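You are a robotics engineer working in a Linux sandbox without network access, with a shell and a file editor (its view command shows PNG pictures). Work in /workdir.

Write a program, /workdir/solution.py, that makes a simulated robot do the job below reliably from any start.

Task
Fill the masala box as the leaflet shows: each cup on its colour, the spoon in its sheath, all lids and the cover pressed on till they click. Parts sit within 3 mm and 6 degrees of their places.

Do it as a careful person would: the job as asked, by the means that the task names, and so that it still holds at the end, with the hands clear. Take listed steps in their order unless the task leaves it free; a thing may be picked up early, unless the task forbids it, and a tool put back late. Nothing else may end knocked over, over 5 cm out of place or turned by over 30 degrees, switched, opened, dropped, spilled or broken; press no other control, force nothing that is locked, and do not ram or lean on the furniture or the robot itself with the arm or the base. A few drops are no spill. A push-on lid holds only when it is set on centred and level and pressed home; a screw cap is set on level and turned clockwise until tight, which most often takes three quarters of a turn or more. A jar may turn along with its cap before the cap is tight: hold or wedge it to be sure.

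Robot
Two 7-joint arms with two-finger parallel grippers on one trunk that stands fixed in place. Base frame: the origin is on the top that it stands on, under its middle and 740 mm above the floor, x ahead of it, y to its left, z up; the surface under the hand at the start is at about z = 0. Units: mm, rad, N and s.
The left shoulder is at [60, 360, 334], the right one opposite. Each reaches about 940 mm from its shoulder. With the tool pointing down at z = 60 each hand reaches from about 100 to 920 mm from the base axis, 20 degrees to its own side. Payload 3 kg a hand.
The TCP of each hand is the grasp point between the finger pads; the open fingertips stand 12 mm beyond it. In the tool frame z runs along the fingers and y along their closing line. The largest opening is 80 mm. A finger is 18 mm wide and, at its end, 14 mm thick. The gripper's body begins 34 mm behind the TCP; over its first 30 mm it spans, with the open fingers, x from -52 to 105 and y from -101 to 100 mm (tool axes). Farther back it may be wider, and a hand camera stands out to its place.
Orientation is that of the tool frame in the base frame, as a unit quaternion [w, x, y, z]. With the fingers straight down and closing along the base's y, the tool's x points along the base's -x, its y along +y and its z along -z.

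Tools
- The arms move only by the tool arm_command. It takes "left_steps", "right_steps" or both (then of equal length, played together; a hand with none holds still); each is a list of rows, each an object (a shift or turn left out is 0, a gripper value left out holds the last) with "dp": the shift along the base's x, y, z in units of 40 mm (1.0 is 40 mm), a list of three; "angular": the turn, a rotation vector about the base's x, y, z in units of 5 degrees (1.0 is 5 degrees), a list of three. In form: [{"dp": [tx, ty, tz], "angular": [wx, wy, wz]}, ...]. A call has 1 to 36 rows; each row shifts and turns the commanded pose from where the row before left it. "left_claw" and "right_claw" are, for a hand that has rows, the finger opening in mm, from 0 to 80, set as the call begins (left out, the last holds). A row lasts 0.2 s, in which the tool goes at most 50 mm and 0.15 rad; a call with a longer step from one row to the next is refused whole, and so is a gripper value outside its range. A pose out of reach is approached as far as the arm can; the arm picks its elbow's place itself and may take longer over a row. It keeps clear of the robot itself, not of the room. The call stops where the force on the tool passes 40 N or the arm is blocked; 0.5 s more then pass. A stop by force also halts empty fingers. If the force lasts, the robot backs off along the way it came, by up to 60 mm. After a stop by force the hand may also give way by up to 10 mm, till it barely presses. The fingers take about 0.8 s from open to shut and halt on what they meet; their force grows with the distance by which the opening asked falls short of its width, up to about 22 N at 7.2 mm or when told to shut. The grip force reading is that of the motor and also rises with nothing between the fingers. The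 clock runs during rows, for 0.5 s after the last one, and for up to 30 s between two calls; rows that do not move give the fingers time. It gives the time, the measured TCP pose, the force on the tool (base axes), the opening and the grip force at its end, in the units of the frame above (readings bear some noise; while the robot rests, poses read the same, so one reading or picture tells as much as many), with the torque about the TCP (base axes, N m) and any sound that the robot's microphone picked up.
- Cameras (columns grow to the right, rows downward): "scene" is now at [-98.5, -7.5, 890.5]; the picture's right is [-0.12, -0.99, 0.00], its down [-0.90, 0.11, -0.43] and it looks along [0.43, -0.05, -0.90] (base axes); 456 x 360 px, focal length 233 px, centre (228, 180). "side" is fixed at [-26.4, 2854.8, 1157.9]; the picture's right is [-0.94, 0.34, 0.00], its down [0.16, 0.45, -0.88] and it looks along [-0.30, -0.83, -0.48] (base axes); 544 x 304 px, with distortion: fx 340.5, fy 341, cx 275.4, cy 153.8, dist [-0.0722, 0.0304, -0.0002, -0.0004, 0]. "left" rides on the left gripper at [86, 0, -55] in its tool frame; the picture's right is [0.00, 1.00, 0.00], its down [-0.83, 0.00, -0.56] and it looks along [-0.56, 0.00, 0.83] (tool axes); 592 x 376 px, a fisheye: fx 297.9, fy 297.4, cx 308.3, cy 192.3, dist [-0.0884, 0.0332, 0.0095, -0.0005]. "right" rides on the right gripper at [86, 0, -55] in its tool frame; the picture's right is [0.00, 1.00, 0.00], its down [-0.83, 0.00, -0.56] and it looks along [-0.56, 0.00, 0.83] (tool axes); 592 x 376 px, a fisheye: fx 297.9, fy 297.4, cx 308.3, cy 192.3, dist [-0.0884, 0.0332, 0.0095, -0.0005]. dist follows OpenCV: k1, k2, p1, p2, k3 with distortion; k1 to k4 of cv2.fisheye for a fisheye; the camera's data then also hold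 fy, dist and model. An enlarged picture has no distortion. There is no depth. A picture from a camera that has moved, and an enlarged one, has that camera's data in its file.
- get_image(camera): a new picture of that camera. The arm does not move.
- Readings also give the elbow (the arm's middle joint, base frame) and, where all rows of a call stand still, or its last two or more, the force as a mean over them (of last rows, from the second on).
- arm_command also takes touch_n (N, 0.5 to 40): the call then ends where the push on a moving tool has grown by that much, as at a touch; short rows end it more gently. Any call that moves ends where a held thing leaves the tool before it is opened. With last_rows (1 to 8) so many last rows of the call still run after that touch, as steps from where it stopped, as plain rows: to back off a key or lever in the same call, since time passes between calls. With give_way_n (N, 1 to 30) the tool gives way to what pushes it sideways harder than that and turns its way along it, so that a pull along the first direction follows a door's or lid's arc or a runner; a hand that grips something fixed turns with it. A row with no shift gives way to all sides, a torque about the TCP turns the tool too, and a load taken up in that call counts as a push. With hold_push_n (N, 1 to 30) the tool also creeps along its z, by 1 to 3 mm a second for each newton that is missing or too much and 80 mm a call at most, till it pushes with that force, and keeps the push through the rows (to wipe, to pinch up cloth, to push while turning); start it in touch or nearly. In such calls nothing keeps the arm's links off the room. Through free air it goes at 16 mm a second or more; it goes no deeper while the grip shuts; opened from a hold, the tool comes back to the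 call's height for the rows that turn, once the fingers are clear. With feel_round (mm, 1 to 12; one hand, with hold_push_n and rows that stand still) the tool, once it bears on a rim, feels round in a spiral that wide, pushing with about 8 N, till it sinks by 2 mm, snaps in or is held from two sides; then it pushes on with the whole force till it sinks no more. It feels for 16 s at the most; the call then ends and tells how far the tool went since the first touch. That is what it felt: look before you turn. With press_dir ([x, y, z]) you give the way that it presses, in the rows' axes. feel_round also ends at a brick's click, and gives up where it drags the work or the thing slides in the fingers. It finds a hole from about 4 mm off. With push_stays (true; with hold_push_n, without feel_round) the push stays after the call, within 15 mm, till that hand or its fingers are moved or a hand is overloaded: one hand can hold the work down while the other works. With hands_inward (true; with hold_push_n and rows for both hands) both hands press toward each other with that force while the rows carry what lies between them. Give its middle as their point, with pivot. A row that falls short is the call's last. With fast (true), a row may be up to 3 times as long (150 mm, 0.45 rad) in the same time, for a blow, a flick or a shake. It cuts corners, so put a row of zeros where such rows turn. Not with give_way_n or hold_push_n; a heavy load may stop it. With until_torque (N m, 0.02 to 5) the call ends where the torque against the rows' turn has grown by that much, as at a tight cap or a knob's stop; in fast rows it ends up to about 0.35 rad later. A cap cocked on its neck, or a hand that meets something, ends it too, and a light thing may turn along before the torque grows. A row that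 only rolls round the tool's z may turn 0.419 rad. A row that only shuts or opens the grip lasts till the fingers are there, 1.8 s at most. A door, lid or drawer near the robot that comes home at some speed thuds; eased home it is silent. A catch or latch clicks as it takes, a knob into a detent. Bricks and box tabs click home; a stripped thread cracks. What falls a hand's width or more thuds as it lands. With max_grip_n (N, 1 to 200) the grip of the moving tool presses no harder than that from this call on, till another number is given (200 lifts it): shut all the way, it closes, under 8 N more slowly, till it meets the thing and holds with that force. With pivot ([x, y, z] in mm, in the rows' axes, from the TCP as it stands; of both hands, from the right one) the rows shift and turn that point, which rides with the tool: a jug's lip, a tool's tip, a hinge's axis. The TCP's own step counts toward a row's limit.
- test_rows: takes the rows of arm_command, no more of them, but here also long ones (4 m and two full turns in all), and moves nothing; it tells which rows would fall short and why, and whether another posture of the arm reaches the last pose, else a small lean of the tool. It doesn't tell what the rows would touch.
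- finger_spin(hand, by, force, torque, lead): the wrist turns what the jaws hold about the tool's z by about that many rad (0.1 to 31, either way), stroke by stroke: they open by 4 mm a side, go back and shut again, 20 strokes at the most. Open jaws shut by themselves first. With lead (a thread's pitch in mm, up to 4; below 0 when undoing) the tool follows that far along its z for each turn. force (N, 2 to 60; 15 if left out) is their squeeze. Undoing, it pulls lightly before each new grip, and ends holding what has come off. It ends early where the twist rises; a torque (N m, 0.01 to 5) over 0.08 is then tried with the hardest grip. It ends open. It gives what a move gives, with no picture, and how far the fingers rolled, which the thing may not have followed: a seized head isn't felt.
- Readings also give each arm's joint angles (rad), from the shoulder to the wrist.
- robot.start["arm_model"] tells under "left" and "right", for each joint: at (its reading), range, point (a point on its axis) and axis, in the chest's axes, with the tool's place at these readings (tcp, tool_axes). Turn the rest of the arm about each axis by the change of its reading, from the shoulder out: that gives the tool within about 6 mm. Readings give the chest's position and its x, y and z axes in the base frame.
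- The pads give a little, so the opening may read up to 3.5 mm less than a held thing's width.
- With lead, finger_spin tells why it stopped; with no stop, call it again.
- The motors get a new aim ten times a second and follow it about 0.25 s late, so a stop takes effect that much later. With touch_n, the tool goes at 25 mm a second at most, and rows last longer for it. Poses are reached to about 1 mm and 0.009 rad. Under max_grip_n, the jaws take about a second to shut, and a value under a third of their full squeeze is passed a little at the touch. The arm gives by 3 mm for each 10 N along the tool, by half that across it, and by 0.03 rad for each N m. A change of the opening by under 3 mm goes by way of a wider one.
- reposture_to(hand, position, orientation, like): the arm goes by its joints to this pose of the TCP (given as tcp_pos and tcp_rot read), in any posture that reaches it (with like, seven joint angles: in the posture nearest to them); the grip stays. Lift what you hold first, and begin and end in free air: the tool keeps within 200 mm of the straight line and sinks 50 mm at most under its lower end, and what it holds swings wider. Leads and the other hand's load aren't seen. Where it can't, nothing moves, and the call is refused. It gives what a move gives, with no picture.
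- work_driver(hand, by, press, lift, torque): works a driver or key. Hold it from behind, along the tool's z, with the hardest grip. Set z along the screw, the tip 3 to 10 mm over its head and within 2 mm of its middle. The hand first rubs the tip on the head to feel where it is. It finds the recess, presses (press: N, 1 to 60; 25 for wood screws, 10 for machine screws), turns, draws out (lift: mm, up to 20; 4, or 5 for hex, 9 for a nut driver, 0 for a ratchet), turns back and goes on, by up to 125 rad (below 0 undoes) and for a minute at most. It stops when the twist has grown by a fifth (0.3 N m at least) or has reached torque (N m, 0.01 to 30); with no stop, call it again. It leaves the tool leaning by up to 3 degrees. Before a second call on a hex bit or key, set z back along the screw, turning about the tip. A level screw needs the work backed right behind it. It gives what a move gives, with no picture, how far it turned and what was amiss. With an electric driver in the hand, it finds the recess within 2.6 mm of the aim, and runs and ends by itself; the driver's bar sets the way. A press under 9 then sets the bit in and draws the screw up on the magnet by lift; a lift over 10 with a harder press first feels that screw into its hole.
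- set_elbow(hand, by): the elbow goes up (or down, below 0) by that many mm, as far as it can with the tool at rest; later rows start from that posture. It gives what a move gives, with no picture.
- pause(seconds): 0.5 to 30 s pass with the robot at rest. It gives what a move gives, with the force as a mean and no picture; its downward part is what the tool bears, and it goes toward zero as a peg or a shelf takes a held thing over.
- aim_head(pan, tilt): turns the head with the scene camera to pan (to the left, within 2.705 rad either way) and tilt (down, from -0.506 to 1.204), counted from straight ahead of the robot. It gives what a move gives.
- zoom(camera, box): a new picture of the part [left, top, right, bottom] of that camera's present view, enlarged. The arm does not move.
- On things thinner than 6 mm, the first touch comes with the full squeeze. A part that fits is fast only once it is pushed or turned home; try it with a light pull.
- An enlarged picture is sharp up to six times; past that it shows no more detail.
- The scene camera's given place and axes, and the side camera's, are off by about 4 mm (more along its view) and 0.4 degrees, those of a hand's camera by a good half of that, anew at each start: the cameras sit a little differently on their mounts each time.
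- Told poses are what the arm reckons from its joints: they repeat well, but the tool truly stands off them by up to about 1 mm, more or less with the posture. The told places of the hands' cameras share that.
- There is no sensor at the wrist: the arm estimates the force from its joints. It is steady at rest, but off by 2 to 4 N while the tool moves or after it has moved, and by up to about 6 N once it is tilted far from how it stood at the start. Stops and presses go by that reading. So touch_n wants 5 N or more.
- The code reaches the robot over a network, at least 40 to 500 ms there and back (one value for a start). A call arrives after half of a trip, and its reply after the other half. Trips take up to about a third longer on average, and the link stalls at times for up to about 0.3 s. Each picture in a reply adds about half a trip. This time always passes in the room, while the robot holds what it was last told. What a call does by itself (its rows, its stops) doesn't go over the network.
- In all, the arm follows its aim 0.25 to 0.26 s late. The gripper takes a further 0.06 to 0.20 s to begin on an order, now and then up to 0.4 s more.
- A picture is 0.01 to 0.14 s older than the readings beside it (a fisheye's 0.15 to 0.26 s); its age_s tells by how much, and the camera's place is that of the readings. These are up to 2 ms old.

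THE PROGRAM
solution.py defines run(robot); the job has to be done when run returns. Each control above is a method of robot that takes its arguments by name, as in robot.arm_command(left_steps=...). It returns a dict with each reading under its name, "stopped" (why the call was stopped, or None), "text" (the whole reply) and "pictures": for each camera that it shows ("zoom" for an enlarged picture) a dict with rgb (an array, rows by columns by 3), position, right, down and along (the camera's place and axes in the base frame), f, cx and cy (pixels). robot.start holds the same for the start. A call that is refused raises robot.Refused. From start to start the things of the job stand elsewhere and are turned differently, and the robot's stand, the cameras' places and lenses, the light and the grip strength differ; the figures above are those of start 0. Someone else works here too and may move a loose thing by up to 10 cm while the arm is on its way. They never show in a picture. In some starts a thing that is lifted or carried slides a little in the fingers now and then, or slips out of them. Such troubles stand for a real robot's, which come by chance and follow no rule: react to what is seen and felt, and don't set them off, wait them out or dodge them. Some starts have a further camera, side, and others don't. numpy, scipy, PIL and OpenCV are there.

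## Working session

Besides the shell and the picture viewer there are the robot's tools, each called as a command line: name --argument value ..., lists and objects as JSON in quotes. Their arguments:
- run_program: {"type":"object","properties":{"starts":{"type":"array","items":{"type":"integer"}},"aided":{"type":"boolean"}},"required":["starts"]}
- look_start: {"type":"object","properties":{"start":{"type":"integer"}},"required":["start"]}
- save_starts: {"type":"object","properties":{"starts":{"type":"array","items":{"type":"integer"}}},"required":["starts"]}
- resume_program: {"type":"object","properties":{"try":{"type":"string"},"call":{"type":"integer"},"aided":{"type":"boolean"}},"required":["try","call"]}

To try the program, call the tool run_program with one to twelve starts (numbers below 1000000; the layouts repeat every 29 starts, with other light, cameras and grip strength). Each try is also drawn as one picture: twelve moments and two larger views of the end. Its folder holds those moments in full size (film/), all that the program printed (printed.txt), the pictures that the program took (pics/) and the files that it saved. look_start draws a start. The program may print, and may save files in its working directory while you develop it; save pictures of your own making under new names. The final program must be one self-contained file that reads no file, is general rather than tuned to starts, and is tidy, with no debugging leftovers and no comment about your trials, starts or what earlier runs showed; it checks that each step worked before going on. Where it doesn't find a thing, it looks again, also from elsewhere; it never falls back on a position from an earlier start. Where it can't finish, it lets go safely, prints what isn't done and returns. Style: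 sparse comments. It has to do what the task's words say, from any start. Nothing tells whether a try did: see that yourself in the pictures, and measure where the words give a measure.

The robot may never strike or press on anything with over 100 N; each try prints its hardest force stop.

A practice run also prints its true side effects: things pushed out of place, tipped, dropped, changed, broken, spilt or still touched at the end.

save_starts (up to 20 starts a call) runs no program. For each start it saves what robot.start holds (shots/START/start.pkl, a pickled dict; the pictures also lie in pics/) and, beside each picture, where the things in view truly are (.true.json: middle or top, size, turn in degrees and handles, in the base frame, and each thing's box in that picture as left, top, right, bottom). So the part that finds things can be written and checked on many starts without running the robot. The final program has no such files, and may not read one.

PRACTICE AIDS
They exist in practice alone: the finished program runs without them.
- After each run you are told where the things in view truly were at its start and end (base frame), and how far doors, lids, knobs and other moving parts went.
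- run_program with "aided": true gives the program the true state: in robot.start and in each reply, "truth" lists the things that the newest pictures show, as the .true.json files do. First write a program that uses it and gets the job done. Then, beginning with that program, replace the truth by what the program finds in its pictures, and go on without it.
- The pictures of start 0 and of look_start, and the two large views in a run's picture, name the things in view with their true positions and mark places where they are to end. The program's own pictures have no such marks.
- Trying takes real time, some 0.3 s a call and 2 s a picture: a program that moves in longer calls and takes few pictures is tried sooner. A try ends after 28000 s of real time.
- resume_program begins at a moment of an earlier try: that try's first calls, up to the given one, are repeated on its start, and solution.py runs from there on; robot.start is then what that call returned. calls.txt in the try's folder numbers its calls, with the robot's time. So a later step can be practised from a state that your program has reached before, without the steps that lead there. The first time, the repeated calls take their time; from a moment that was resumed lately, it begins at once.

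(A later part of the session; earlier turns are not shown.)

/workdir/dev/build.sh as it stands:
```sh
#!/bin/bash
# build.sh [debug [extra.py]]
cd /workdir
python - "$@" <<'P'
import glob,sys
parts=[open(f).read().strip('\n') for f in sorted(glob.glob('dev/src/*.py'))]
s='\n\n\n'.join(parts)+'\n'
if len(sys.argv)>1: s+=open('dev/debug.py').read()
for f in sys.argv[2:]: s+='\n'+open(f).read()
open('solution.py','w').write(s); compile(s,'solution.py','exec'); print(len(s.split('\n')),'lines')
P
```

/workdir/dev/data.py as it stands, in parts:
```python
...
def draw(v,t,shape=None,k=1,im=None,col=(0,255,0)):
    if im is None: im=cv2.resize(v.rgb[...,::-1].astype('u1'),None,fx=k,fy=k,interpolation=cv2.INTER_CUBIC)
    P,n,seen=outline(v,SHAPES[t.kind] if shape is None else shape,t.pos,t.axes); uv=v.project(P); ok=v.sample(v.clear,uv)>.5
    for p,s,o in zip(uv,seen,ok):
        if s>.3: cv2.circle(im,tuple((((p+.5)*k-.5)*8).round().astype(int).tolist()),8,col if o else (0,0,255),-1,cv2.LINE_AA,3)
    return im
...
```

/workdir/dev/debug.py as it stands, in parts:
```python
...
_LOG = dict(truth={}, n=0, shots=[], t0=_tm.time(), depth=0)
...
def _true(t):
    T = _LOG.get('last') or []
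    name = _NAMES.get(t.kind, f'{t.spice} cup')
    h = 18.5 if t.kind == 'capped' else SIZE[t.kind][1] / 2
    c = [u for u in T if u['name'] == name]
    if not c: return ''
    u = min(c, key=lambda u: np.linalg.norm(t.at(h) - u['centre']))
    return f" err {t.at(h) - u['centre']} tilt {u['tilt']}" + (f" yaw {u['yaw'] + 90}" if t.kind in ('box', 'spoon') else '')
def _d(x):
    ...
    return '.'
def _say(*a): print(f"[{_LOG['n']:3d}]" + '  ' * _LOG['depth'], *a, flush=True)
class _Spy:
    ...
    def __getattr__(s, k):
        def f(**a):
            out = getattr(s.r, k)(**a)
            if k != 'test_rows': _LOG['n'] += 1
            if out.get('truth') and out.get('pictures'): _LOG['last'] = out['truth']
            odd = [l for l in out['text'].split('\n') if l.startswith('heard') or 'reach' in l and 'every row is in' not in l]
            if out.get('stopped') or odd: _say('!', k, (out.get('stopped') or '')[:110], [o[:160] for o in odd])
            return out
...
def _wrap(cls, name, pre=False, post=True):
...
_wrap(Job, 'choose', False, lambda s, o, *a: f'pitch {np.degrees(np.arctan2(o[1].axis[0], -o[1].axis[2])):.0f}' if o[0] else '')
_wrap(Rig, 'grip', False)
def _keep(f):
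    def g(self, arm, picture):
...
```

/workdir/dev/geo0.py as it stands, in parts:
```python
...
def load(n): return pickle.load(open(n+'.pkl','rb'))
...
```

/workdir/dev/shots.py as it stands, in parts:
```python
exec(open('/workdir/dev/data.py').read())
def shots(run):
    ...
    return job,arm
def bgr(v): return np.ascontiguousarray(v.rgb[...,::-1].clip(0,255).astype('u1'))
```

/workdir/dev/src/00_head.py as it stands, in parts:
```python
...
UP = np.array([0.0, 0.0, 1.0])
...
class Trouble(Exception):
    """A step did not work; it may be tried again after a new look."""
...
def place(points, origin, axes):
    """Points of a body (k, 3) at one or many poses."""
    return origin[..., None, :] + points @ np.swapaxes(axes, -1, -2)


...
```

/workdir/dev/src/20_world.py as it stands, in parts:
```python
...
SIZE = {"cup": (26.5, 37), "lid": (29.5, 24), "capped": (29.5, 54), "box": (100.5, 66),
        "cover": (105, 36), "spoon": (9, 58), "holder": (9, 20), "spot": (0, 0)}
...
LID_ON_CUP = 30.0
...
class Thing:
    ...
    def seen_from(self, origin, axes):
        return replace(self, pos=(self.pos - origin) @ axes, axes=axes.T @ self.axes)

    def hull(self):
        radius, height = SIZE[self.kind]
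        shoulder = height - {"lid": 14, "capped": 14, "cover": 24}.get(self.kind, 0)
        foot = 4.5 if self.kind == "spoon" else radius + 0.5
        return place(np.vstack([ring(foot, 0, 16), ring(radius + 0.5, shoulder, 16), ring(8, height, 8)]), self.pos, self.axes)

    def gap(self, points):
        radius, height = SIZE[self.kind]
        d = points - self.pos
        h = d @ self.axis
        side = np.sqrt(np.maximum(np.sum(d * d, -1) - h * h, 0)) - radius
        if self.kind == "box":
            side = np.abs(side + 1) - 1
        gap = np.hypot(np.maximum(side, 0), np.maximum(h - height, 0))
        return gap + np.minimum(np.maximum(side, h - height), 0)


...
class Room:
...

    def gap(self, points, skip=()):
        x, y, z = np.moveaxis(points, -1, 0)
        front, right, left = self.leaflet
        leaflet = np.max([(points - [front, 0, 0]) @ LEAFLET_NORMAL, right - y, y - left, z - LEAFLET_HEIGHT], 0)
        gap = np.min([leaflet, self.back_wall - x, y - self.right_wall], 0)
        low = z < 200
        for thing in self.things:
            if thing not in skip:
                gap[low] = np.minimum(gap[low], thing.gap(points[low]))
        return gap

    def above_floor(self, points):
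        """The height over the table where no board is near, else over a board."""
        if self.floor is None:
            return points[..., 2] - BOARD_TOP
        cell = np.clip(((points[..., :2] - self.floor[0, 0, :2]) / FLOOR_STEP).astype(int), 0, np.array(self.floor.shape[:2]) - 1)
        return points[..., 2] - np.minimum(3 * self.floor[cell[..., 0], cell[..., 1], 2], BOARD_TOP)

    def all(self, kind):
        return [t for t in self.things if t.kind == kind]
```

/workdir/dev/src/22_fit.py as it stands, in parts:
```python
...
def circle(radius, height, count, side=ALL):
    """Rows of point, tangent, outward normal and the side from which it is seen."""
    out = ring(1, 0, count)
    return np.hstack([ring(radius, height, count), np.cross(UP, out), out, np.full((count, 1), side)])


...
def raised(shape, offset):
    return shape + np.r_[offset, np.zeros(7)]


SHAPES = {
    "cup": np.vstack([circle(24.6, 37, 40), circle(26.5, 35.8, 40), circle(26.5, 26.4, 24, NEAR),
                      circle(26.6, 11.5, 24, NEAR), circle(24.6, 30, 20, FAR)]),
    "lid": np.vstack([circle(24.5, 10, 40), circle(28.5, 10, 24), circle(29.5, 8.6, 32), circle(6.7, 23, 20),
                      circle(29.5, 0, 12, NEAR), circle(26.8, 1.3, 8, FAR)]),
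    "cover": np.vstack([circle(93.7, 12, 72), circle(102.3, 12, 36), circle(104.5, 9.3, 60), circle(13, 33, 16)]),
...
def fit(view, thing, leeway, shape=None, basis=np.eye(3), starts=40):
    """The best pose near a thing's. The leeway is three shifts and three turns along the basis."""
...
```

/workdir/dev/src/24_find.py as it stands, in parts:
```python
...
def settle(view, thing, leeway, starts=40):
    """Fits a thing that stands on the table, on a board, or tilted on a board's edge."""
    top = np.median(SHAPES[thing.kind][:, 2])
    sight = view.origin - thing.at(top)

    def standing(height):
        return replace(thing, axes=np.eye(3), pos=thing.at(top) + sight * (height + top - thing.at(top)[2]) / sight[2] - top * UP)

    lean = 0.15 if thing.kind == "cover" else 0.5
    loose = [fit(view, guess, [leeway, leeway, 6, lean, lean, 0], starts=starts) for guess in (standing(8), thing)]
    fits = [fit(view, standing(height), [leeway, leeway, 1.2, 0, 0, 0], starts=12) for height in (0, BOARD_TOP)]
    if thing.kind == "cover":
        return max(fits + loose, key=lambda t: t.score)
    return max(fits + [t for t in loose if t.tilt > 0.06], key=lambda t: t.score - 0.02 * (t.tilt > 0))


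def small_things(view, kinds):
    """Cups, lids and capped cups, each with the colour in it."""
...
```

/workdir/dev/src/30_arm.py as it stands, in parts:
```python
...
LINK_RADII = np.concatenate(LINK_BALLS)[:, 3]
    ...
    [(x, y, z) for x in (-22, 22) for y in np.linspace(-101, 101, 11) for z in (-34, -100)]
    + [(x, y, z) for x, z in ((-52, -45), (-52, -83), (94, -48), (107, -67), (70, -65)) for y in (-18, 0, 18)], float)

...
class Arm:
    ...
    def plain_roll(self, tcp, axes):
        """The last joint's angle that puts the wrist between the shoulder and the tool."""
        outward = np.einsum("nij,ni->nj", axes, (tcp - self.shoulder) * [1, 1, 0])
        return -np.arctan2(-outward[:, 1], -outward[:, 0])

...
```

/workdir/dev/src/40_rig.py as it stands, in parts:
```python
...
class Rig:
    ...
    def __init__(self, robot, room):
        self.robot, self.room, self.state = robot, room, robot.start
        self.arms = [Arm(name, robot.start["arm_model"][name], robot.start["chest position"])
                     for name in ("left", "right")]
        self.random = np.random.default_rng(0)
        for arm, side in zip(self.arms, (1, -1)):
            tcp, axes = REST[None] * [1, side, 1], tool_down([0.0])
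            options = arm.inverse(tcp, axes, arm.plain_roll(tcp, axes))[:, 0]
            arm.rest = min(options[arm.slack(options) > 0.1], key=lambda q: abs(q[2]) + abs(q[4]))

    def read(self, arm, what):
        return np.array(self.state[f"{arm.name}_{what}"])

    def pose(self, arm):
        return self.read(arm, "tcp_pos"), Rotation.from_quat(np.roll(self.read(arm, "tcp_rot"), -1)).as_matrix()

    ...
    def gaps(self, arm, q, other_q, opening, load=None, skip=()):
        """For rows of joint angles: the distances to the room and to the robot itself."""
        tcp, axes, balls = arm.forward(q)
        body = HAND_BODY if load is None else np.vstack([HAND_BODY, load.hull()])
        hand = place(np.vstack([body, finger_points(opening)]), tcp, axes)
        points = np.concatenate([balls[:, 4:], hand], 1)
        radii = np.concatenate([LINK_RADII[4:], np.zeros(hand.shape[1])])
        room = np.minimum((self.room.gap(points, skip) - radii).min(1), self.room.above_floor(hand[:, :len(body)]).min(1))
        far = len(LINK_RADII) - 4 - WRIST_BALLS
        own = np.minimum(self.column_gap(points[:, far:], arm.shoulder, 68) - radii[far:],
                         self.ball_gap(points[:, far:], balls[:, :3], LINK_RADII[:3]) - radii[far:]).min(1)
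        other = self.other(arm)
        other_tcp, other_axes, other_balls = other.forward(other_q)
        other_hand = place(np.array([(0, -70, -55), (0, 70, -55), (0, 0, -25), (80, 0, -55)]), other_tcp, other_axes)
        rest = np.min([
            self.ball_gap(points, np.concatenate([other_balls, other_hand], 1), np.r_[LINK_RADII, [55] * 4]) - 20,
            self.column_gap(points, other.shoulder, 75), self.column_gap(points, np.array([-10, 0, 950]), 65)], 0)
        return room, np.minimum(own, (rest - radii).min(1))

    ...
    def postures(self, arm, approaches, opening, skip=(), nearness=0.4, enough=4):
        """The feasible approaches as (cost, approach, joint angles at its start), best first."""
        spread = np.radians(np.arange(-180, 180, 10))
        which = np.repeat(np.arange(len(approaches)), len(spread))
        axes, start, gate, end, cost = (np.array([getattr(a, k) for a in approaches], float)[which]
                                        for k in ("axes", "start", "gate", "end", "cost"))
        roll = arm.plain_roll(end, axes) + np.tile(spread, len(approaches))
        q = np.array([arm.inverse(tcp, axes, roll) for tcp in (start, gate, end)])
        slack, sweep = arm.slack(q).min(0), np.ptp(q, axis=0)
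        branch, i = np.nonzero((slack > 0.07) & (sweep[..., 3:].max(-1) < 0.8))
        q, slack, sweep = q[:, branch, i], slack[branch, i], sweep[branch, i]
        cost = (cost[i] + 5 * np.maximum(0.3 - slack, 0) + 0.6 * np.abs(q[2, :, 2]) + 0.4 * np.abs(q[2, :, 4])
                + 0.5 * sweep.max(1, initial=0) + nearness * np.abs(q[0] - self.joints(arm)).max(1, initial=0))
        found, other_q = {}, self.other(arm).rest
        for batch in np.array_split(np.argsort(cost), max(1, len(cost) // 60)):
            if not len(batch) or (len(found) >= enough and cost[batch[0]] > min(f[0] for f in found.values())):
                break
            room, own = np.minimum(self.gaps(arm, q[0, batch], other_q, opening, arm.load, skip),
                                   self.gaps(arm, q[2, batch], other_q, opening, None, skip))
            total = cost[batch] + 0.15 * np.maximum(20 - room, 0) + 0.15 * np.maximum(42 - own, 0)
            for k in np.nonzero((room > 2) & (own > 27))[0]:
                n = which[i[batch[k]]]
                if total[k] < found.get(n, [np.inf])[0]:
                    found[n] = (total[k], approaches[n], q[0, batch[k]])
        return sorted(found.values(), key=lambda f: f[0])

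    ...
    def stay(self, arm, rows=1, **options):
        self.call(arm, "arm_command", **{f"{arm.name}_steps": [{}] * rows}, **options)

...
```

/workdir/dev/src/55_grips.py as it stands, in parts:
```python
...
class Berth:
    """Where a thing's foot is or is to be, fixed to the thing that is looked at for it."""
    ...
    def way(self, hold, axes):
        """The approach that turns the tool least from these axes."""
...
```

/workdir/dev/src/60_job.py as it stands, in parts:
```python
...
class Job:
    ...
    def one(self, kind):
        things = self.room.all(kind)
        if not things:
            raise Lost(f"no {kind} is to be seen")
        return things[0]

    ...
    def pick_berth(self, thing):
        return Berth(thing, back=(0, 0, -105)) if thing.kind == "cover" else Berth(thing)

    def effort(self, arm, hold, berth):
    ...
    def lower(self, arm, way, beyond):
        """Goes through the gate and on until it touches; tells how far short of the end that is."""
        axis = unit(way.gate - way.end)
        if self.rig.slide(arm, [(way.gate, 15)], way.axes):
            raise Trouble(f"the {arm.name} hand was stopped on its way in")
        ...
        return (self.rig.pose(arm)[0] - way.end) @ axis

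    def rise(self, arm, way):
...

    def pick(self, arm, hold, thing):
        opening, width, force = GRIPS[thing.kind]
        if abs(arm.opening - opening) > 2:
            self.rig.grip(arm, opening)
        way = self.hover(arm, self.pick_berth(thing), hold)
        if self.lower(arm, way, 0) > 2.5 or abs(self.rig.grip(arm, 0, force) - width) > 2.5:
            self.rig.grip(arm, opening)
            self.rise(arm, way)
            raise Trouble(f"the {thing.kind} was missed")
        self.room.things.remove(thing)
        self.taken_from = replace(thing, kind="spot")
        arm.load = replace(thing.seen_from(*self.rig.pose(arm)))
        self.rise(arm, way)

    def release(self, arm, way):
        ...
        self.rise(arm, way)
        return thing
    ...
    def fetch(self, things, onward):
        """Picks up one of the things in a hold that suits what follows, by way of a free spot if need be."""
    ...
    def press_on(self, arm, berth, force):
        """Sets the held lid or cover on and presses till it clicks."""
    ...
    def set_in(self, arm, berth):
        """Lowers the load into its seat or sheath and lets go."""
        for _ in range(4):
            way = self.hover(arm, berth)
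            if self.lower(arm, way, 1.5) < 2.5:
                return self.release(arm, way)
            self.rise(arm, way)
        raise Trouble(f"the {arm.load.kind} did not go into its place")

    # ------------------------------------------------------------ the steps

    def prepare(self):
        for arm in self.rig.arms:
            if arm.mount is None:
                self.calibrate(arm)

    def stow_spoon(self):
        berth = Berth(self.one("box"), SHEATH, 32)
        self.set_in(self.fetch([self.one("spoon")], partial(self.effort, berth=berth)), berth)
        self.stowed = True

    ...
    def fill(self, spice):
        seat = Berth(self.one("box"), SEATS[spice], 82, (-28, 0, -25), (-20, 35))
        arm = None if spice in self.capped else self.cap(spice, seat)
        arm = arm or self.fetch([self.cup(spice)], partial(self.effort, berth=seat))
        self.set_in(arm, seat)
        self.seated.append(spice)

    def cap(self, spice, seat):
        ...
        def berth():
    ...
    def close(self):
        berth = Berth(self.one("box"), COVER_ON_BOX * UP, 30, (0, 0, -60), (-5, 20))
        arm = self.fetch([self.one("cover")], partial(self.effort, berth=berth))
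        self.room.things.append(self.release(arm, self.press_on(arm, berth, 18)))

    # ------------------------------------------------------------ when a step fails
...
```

View /workdir/dev/a.png

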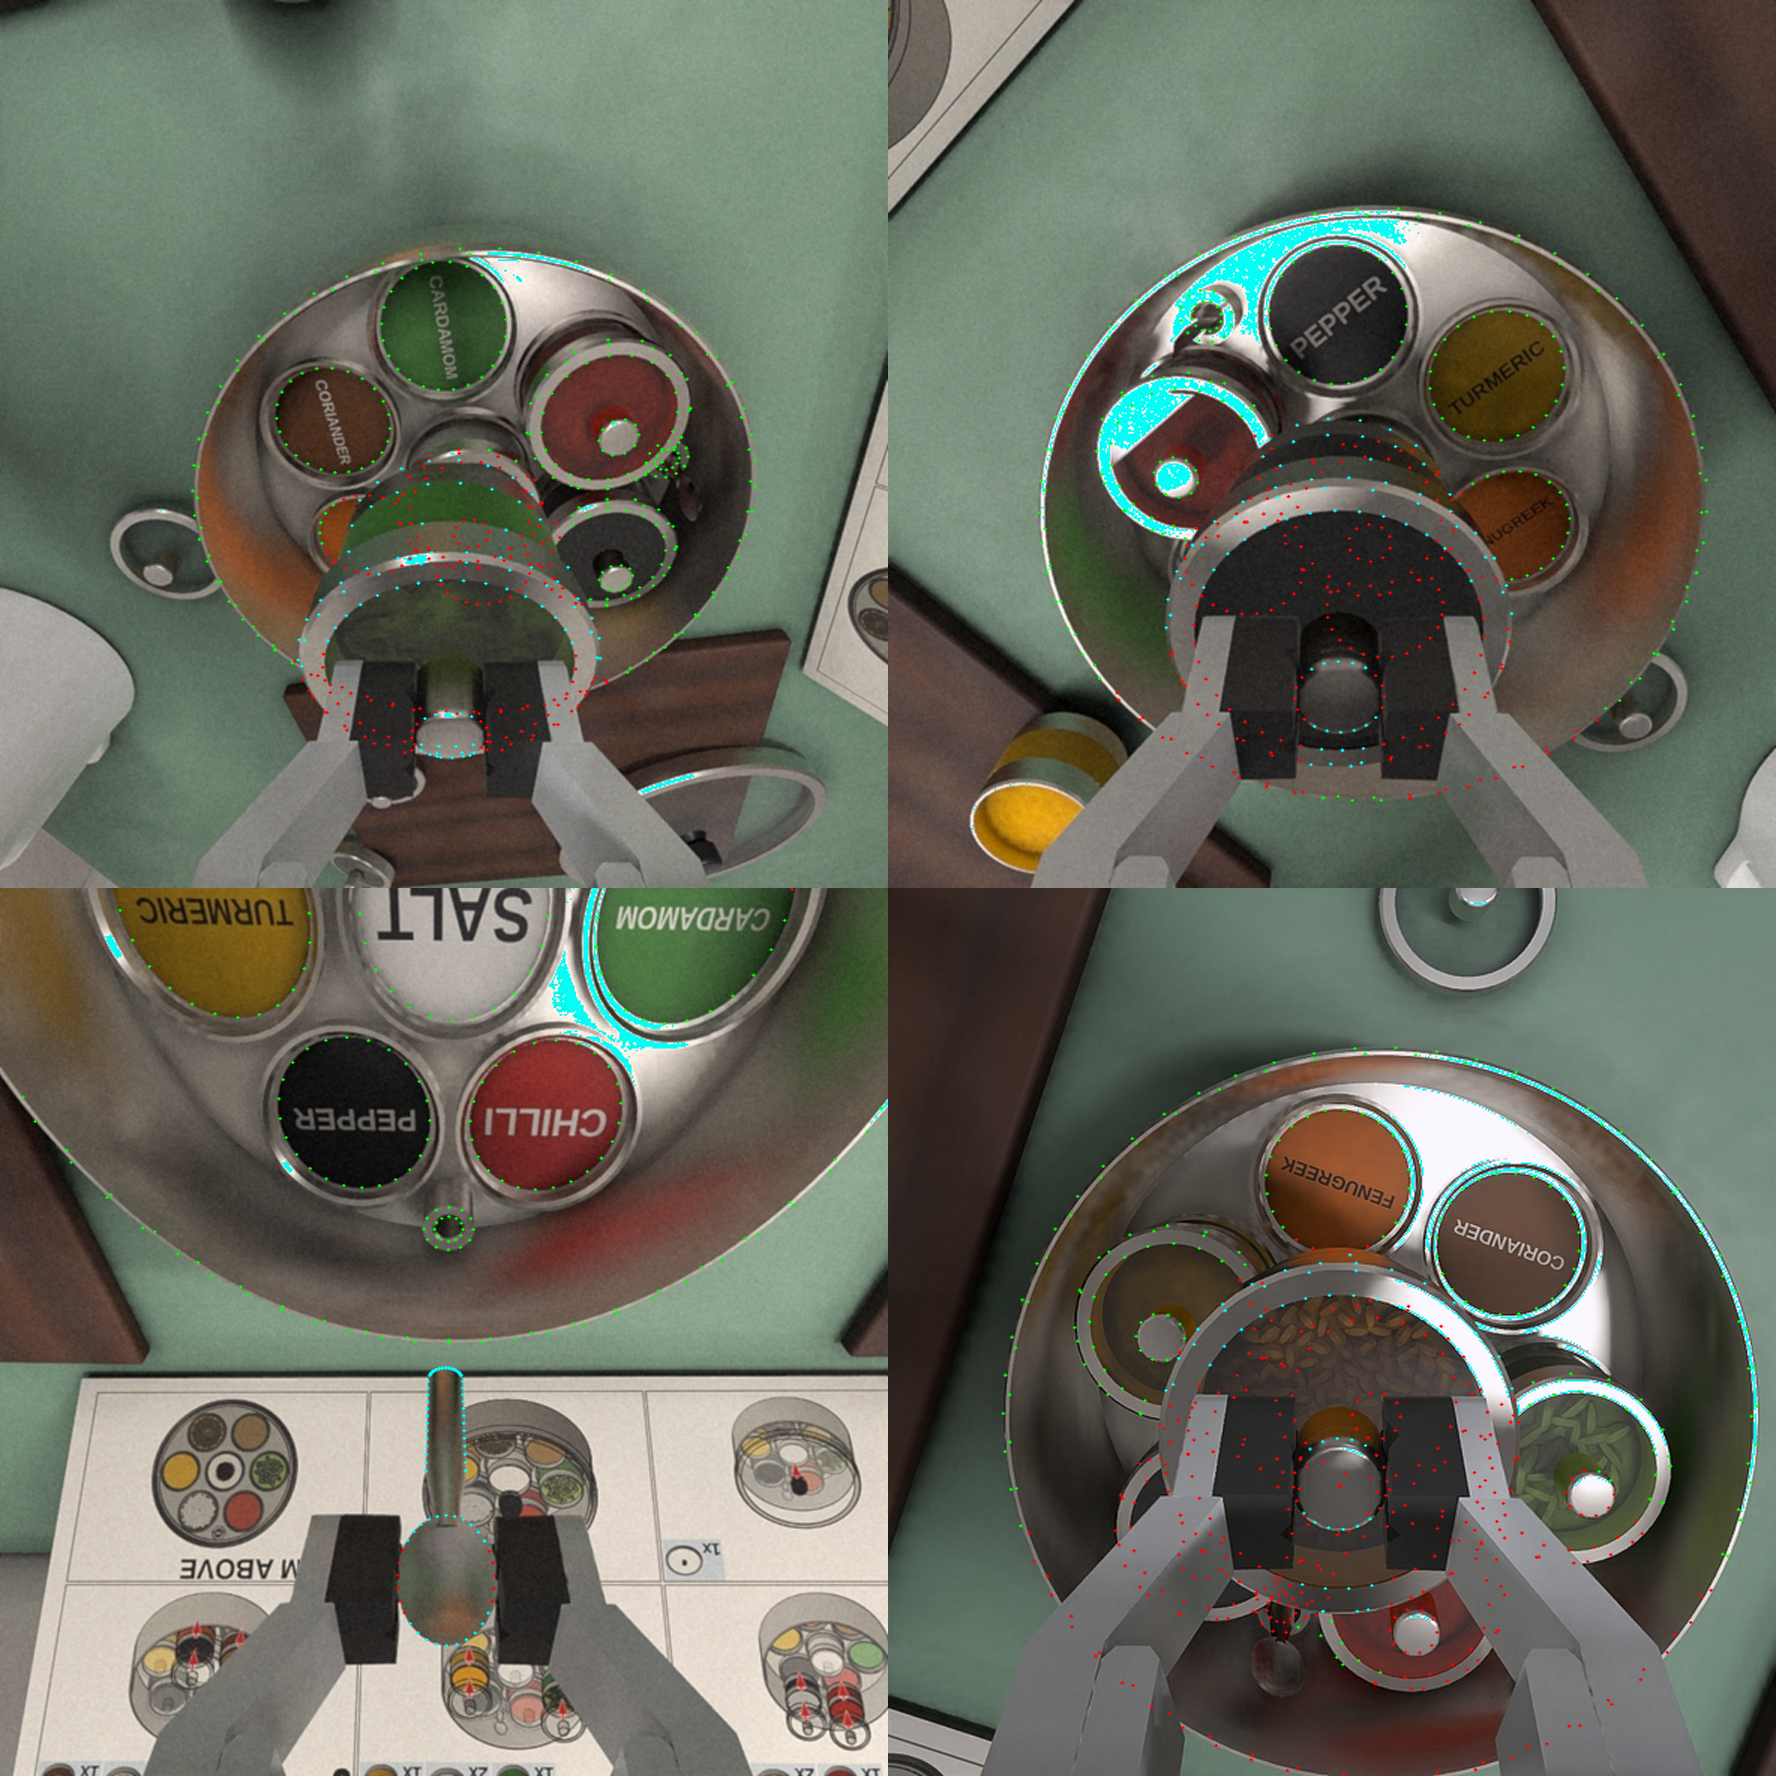

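```bash
cd /workdir; python - <<'E'
def sub(p,*pairs):
    p='dev/src/'+p if '/' not in p else p; s=open(p).read()
    for a,b in zip(pairs[::2],pairs[1::2]):
        assert s.count(a)==1,(p,a,s.count(a)); s=s.replace(a,b)
    open(p,'w').write(s)
open('dev/sub.py','w').write('''def sub(p,*pairs):
    p='/workdir/dev/src/'+p if '/' not in p else '/workdir/'+p; s=open(p).read()
    for a,b in zip(pairs[::2],pairs[1::2]):
        assert s.count(a)==1,(p,a,s.count(a)); s=s.replace(a,b)
    open(p,'w').write(s)
''')
sub('20_world.py','''    def gap(self, points):
        radius, height = SIZE[self.kind]''','''    def gap(self, points, slim=False):
        """The distance to the thing; what is slim may reach into the box."""
        radius, height = SIZE[self.kind]''','if self.kind == "box":\n','if self.kind == "box" and slim:\n',
'def gap(self, points, skip=()):','def gap(self, points, skip=(), slim=False):','thing.gap(points[low])','thing.gap(points[low], slim)')
sub('30_arm.py','for x, z in ((-52, -45), (-52, -83), (94, -48), (107, -67), (70, -65)) for y in (-18, 0, 18)], float)',
 'for x, z in ((-37, -40), (-52, -45), (-52, -64), (-52, -83), (94, -48), (107, -67), (70, -65))\n       for y in (-18, 0, 18)], float)')
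sub('40_rig.py','''        room = np.minimum((self.room.gap(points, skip) - radii).min(1), self.room.above_floor(hand[:, :len(body)]).min(1))
''','''        wide = len(LINK_RADII) - 4 + len(body)
        room = np.hstack([self.room.gap(points[:, :wide], skip) - radii[:wide], self.room.gap(points[:, wide:], skip, True),
                          self.room.above_floor(hand[:, :len(body)])]).min(1)
''','''        self.random = np.random.default_rng(0)
''','''        self.random = np.random.default_rng(0)
        self.failed = []
''','''        roll = arm.plain_roll(end, axes) + np.tile''','''        for way in self.failed:
            cost += 3 * ((np.linalg.norm(end - way.end, axis=1) < 20) & (np.abs(axes - way.axes).max((1, 2)) < 0.5))
        roll = arm.plain_roll(end, axes) + np.tile''')
sub('22_fit.py','circle(24.6, 37, 40), circle(26.5, 35.8, 40)','circle(24.55, 37, 40), circle(26.42, 35.8, 40)')
sub('24_find.py','[leeway, leeway, 1.2, 0, 0, 0]','[leeway, leeway, 0.2, 0, 0, 0]')
sub('60_job.py','''            self.rise(arm, way)
            raise Trouble(f"the {thing.kind} was missed")''','''            self.rise(arm, way)
            self.rig.failed.append(way)
            raise Trouble(f"the {thing.kind} was missed")''',
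'arm.load = replace(thing.seen_from(*self.rig.pose(arm)))','arm.load = thing.seen_from(*self.rig.pose(arm))',
'''        return Berth(thing, back=(0, 0, -105)) if thing.kind == "cover" else Berth(thing)
''','''        if thing.kind == "cover":
            return Berth(thing, back=(0, 0, -105))
        if any(box.gap(thing.pos) < 0 for box in self.room.all("box")):
            return Berth(thing, lift=82, back=(-28, 0, -25), pitches=(-20, 35))
        return Berth(thing)
''',
'''            if self.lower(arm, way, 1.5) < 2.5:
                return self.release(arm, way)
            self.rise(arm, way)
''','''            short = self.lower(arm, way, 1.5)
            if 2.5 < short < (8 if arm.load.kind == "capped" else 21):
                self.rig.stay(arm, 3, hold_push_n=6, feel_round=3, press_dir=[0, 0, -1])
                short = self.rig.pose(arm)[0][2] - way.end[2]
            if short < 2.5:
                return self.release(arm, way)
            self.rise(arm, way)
''',
'''        self.set_in(arm, seat)
        self.seated.append(spice)
''','''        self.confirm(arm, self.set_in(arm, seat), seat)
        self.seated.append(spice)
''',
'''        self.set_in(self.fetch([self.one("spoon")], partial(self.effort, berth=berth)), berth)
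''','''        arm = self.fetch([self.one("spoon")], partial(self.effort, berth=berth))
        self.confirm(arm, self.set_in(arm, berth), berth)
''',
'''        self.room.things.append(self.release(arm, self.press_on(arm, berth, 18)))
''','''        self.confirm(arm, self.release(arm, self.press_on(arm, berth, 18)), berth)
''',
'''    # ------------------------------------------------------------ the steps
''','''    def confirm(self, arm, thing, berth):
        """Looks whether what was let go sits in its place."""
        view = self.eyes.close(arm, thing.hull())
        shape = SHAPES[thing.kind] if thing.kind != "capped" else raised(SHAPES["lid"][:-20], LID_ON_CUP * UP)
        found = fit(view, thing, [4, 4, 4, 0.12, 0.12, 0.1], shape, starts=20)
        self.check = found, found.pos - berth.foot

    # ------------------------------------------------------------ the steps
''')
sub('dev/debug.py','''def _say(*a): print(f"[{_LOG['n']:3d}]" + '  ' * _LOG['depth'], *a, flush=True)''','''_print = print
def _say(*a):
    with open('log.txt', 'a') as fh: _print(f"[{_LOG['n']:3d} {_LOG.get('t', 0):3.0f}]" + '  ' * _LOG['depth'], *a, file=fh)
def print(*a):
    _say('PRINT', *a)
    if str(a[0]).startswith(('Not done', 'The masala', 'wall', 'Trace')): _print(*a)''',
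'''            if k != 'test_rows': _LOG['n'] += 1
''','''            _LOG['n'] += 1; _LOG['t'] = out.get('time', _LOG.get('t'))
            if a.get('feel_round') or a.get('hold_push_n'): _say('!', {q: v for q, v in a.items() if 'steps' not in q}, [l[:200] for l in out['text'].split('\\n') if not l.startswith(('left', 'right', 'chest', 'head', 'time', 'truth'))], [out[h[:-5] + 'tcp_pos'] for h in a if 'steps' in h])
''',
'''_wrap(Rig, 'grip', False)''','''_wrap(Rig, 'grip', False)
_wrap(Job, 'confirm', False, lambda s, o, *a: f'{_d(s.check[0])} off {s.check[1]}' + _true(s.check[0]))''',
'''(out.get('stopped') or '')[:110]''','''(out.get('stopped') or '').replace('the force on the tool changed by as much as was asked', 'TOUCH')[:(46 if 'changed by as' in (out.get('stopped') or '') else 250)]''')
sub('dev/data.py',"v.rgb[...,::-1].astype('u1')","v.rgb[...,::-1].clip(0,255).astype('u1')")
E
head -70 runs/013_start2/calls.txt | tail -40; tail -2 runs/013_start2/calls.txt; dev/build.sh debug; du -sh runs/013_start2; df -h /workdir | tail -1
```

```text
31 54.5 s pause
32 54.7 s get_image
33 57.6 s reposture_to
34 58.8 s pause
35 58.9 s get_image
36 62.8 s reposture_to
37 67.2 s reposture_to
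38 71.0 s arm_command
39 72.1 s pause
40 72.3 s zoom
41 75.7 s arm_command
42 76.8 s pause
43 77.0 s zoom
44 80.4 s arm_command
45 81.5 s pause
46 81.7 s zoom
47 86.2 s reposture_to
48 88.4 s reposture_to
49 91.5 s arm_command
50 92.6 s pause
51 92.8 s zoom
52 96.2 s arm_command
53 97.3 s pause
54 97.5 s zoom
55 100.7 s arm_command
56 101.8 s pause
57 102.0 s zoom
58 103.8 s arm_command
59 106.4 s reposture_to
60 110.0 s reposture_to
61 110.2 s test_rows
62 111.4 s pause
63 111.5 s zoom
64 113.6 s arm_command
65 116.1 s arm_command
66 117.8 s arm_command
67 119.8 s arm_command
68 122.8 s reposture_to
69 122.9 s test_rows
70 124.1 s pause
426 734.2 s arm_command
427 737.9 s reposture_to
1535 lines
69M	runs/013_start2
/dev/vda        252G  3.4G   78G   5% /
```

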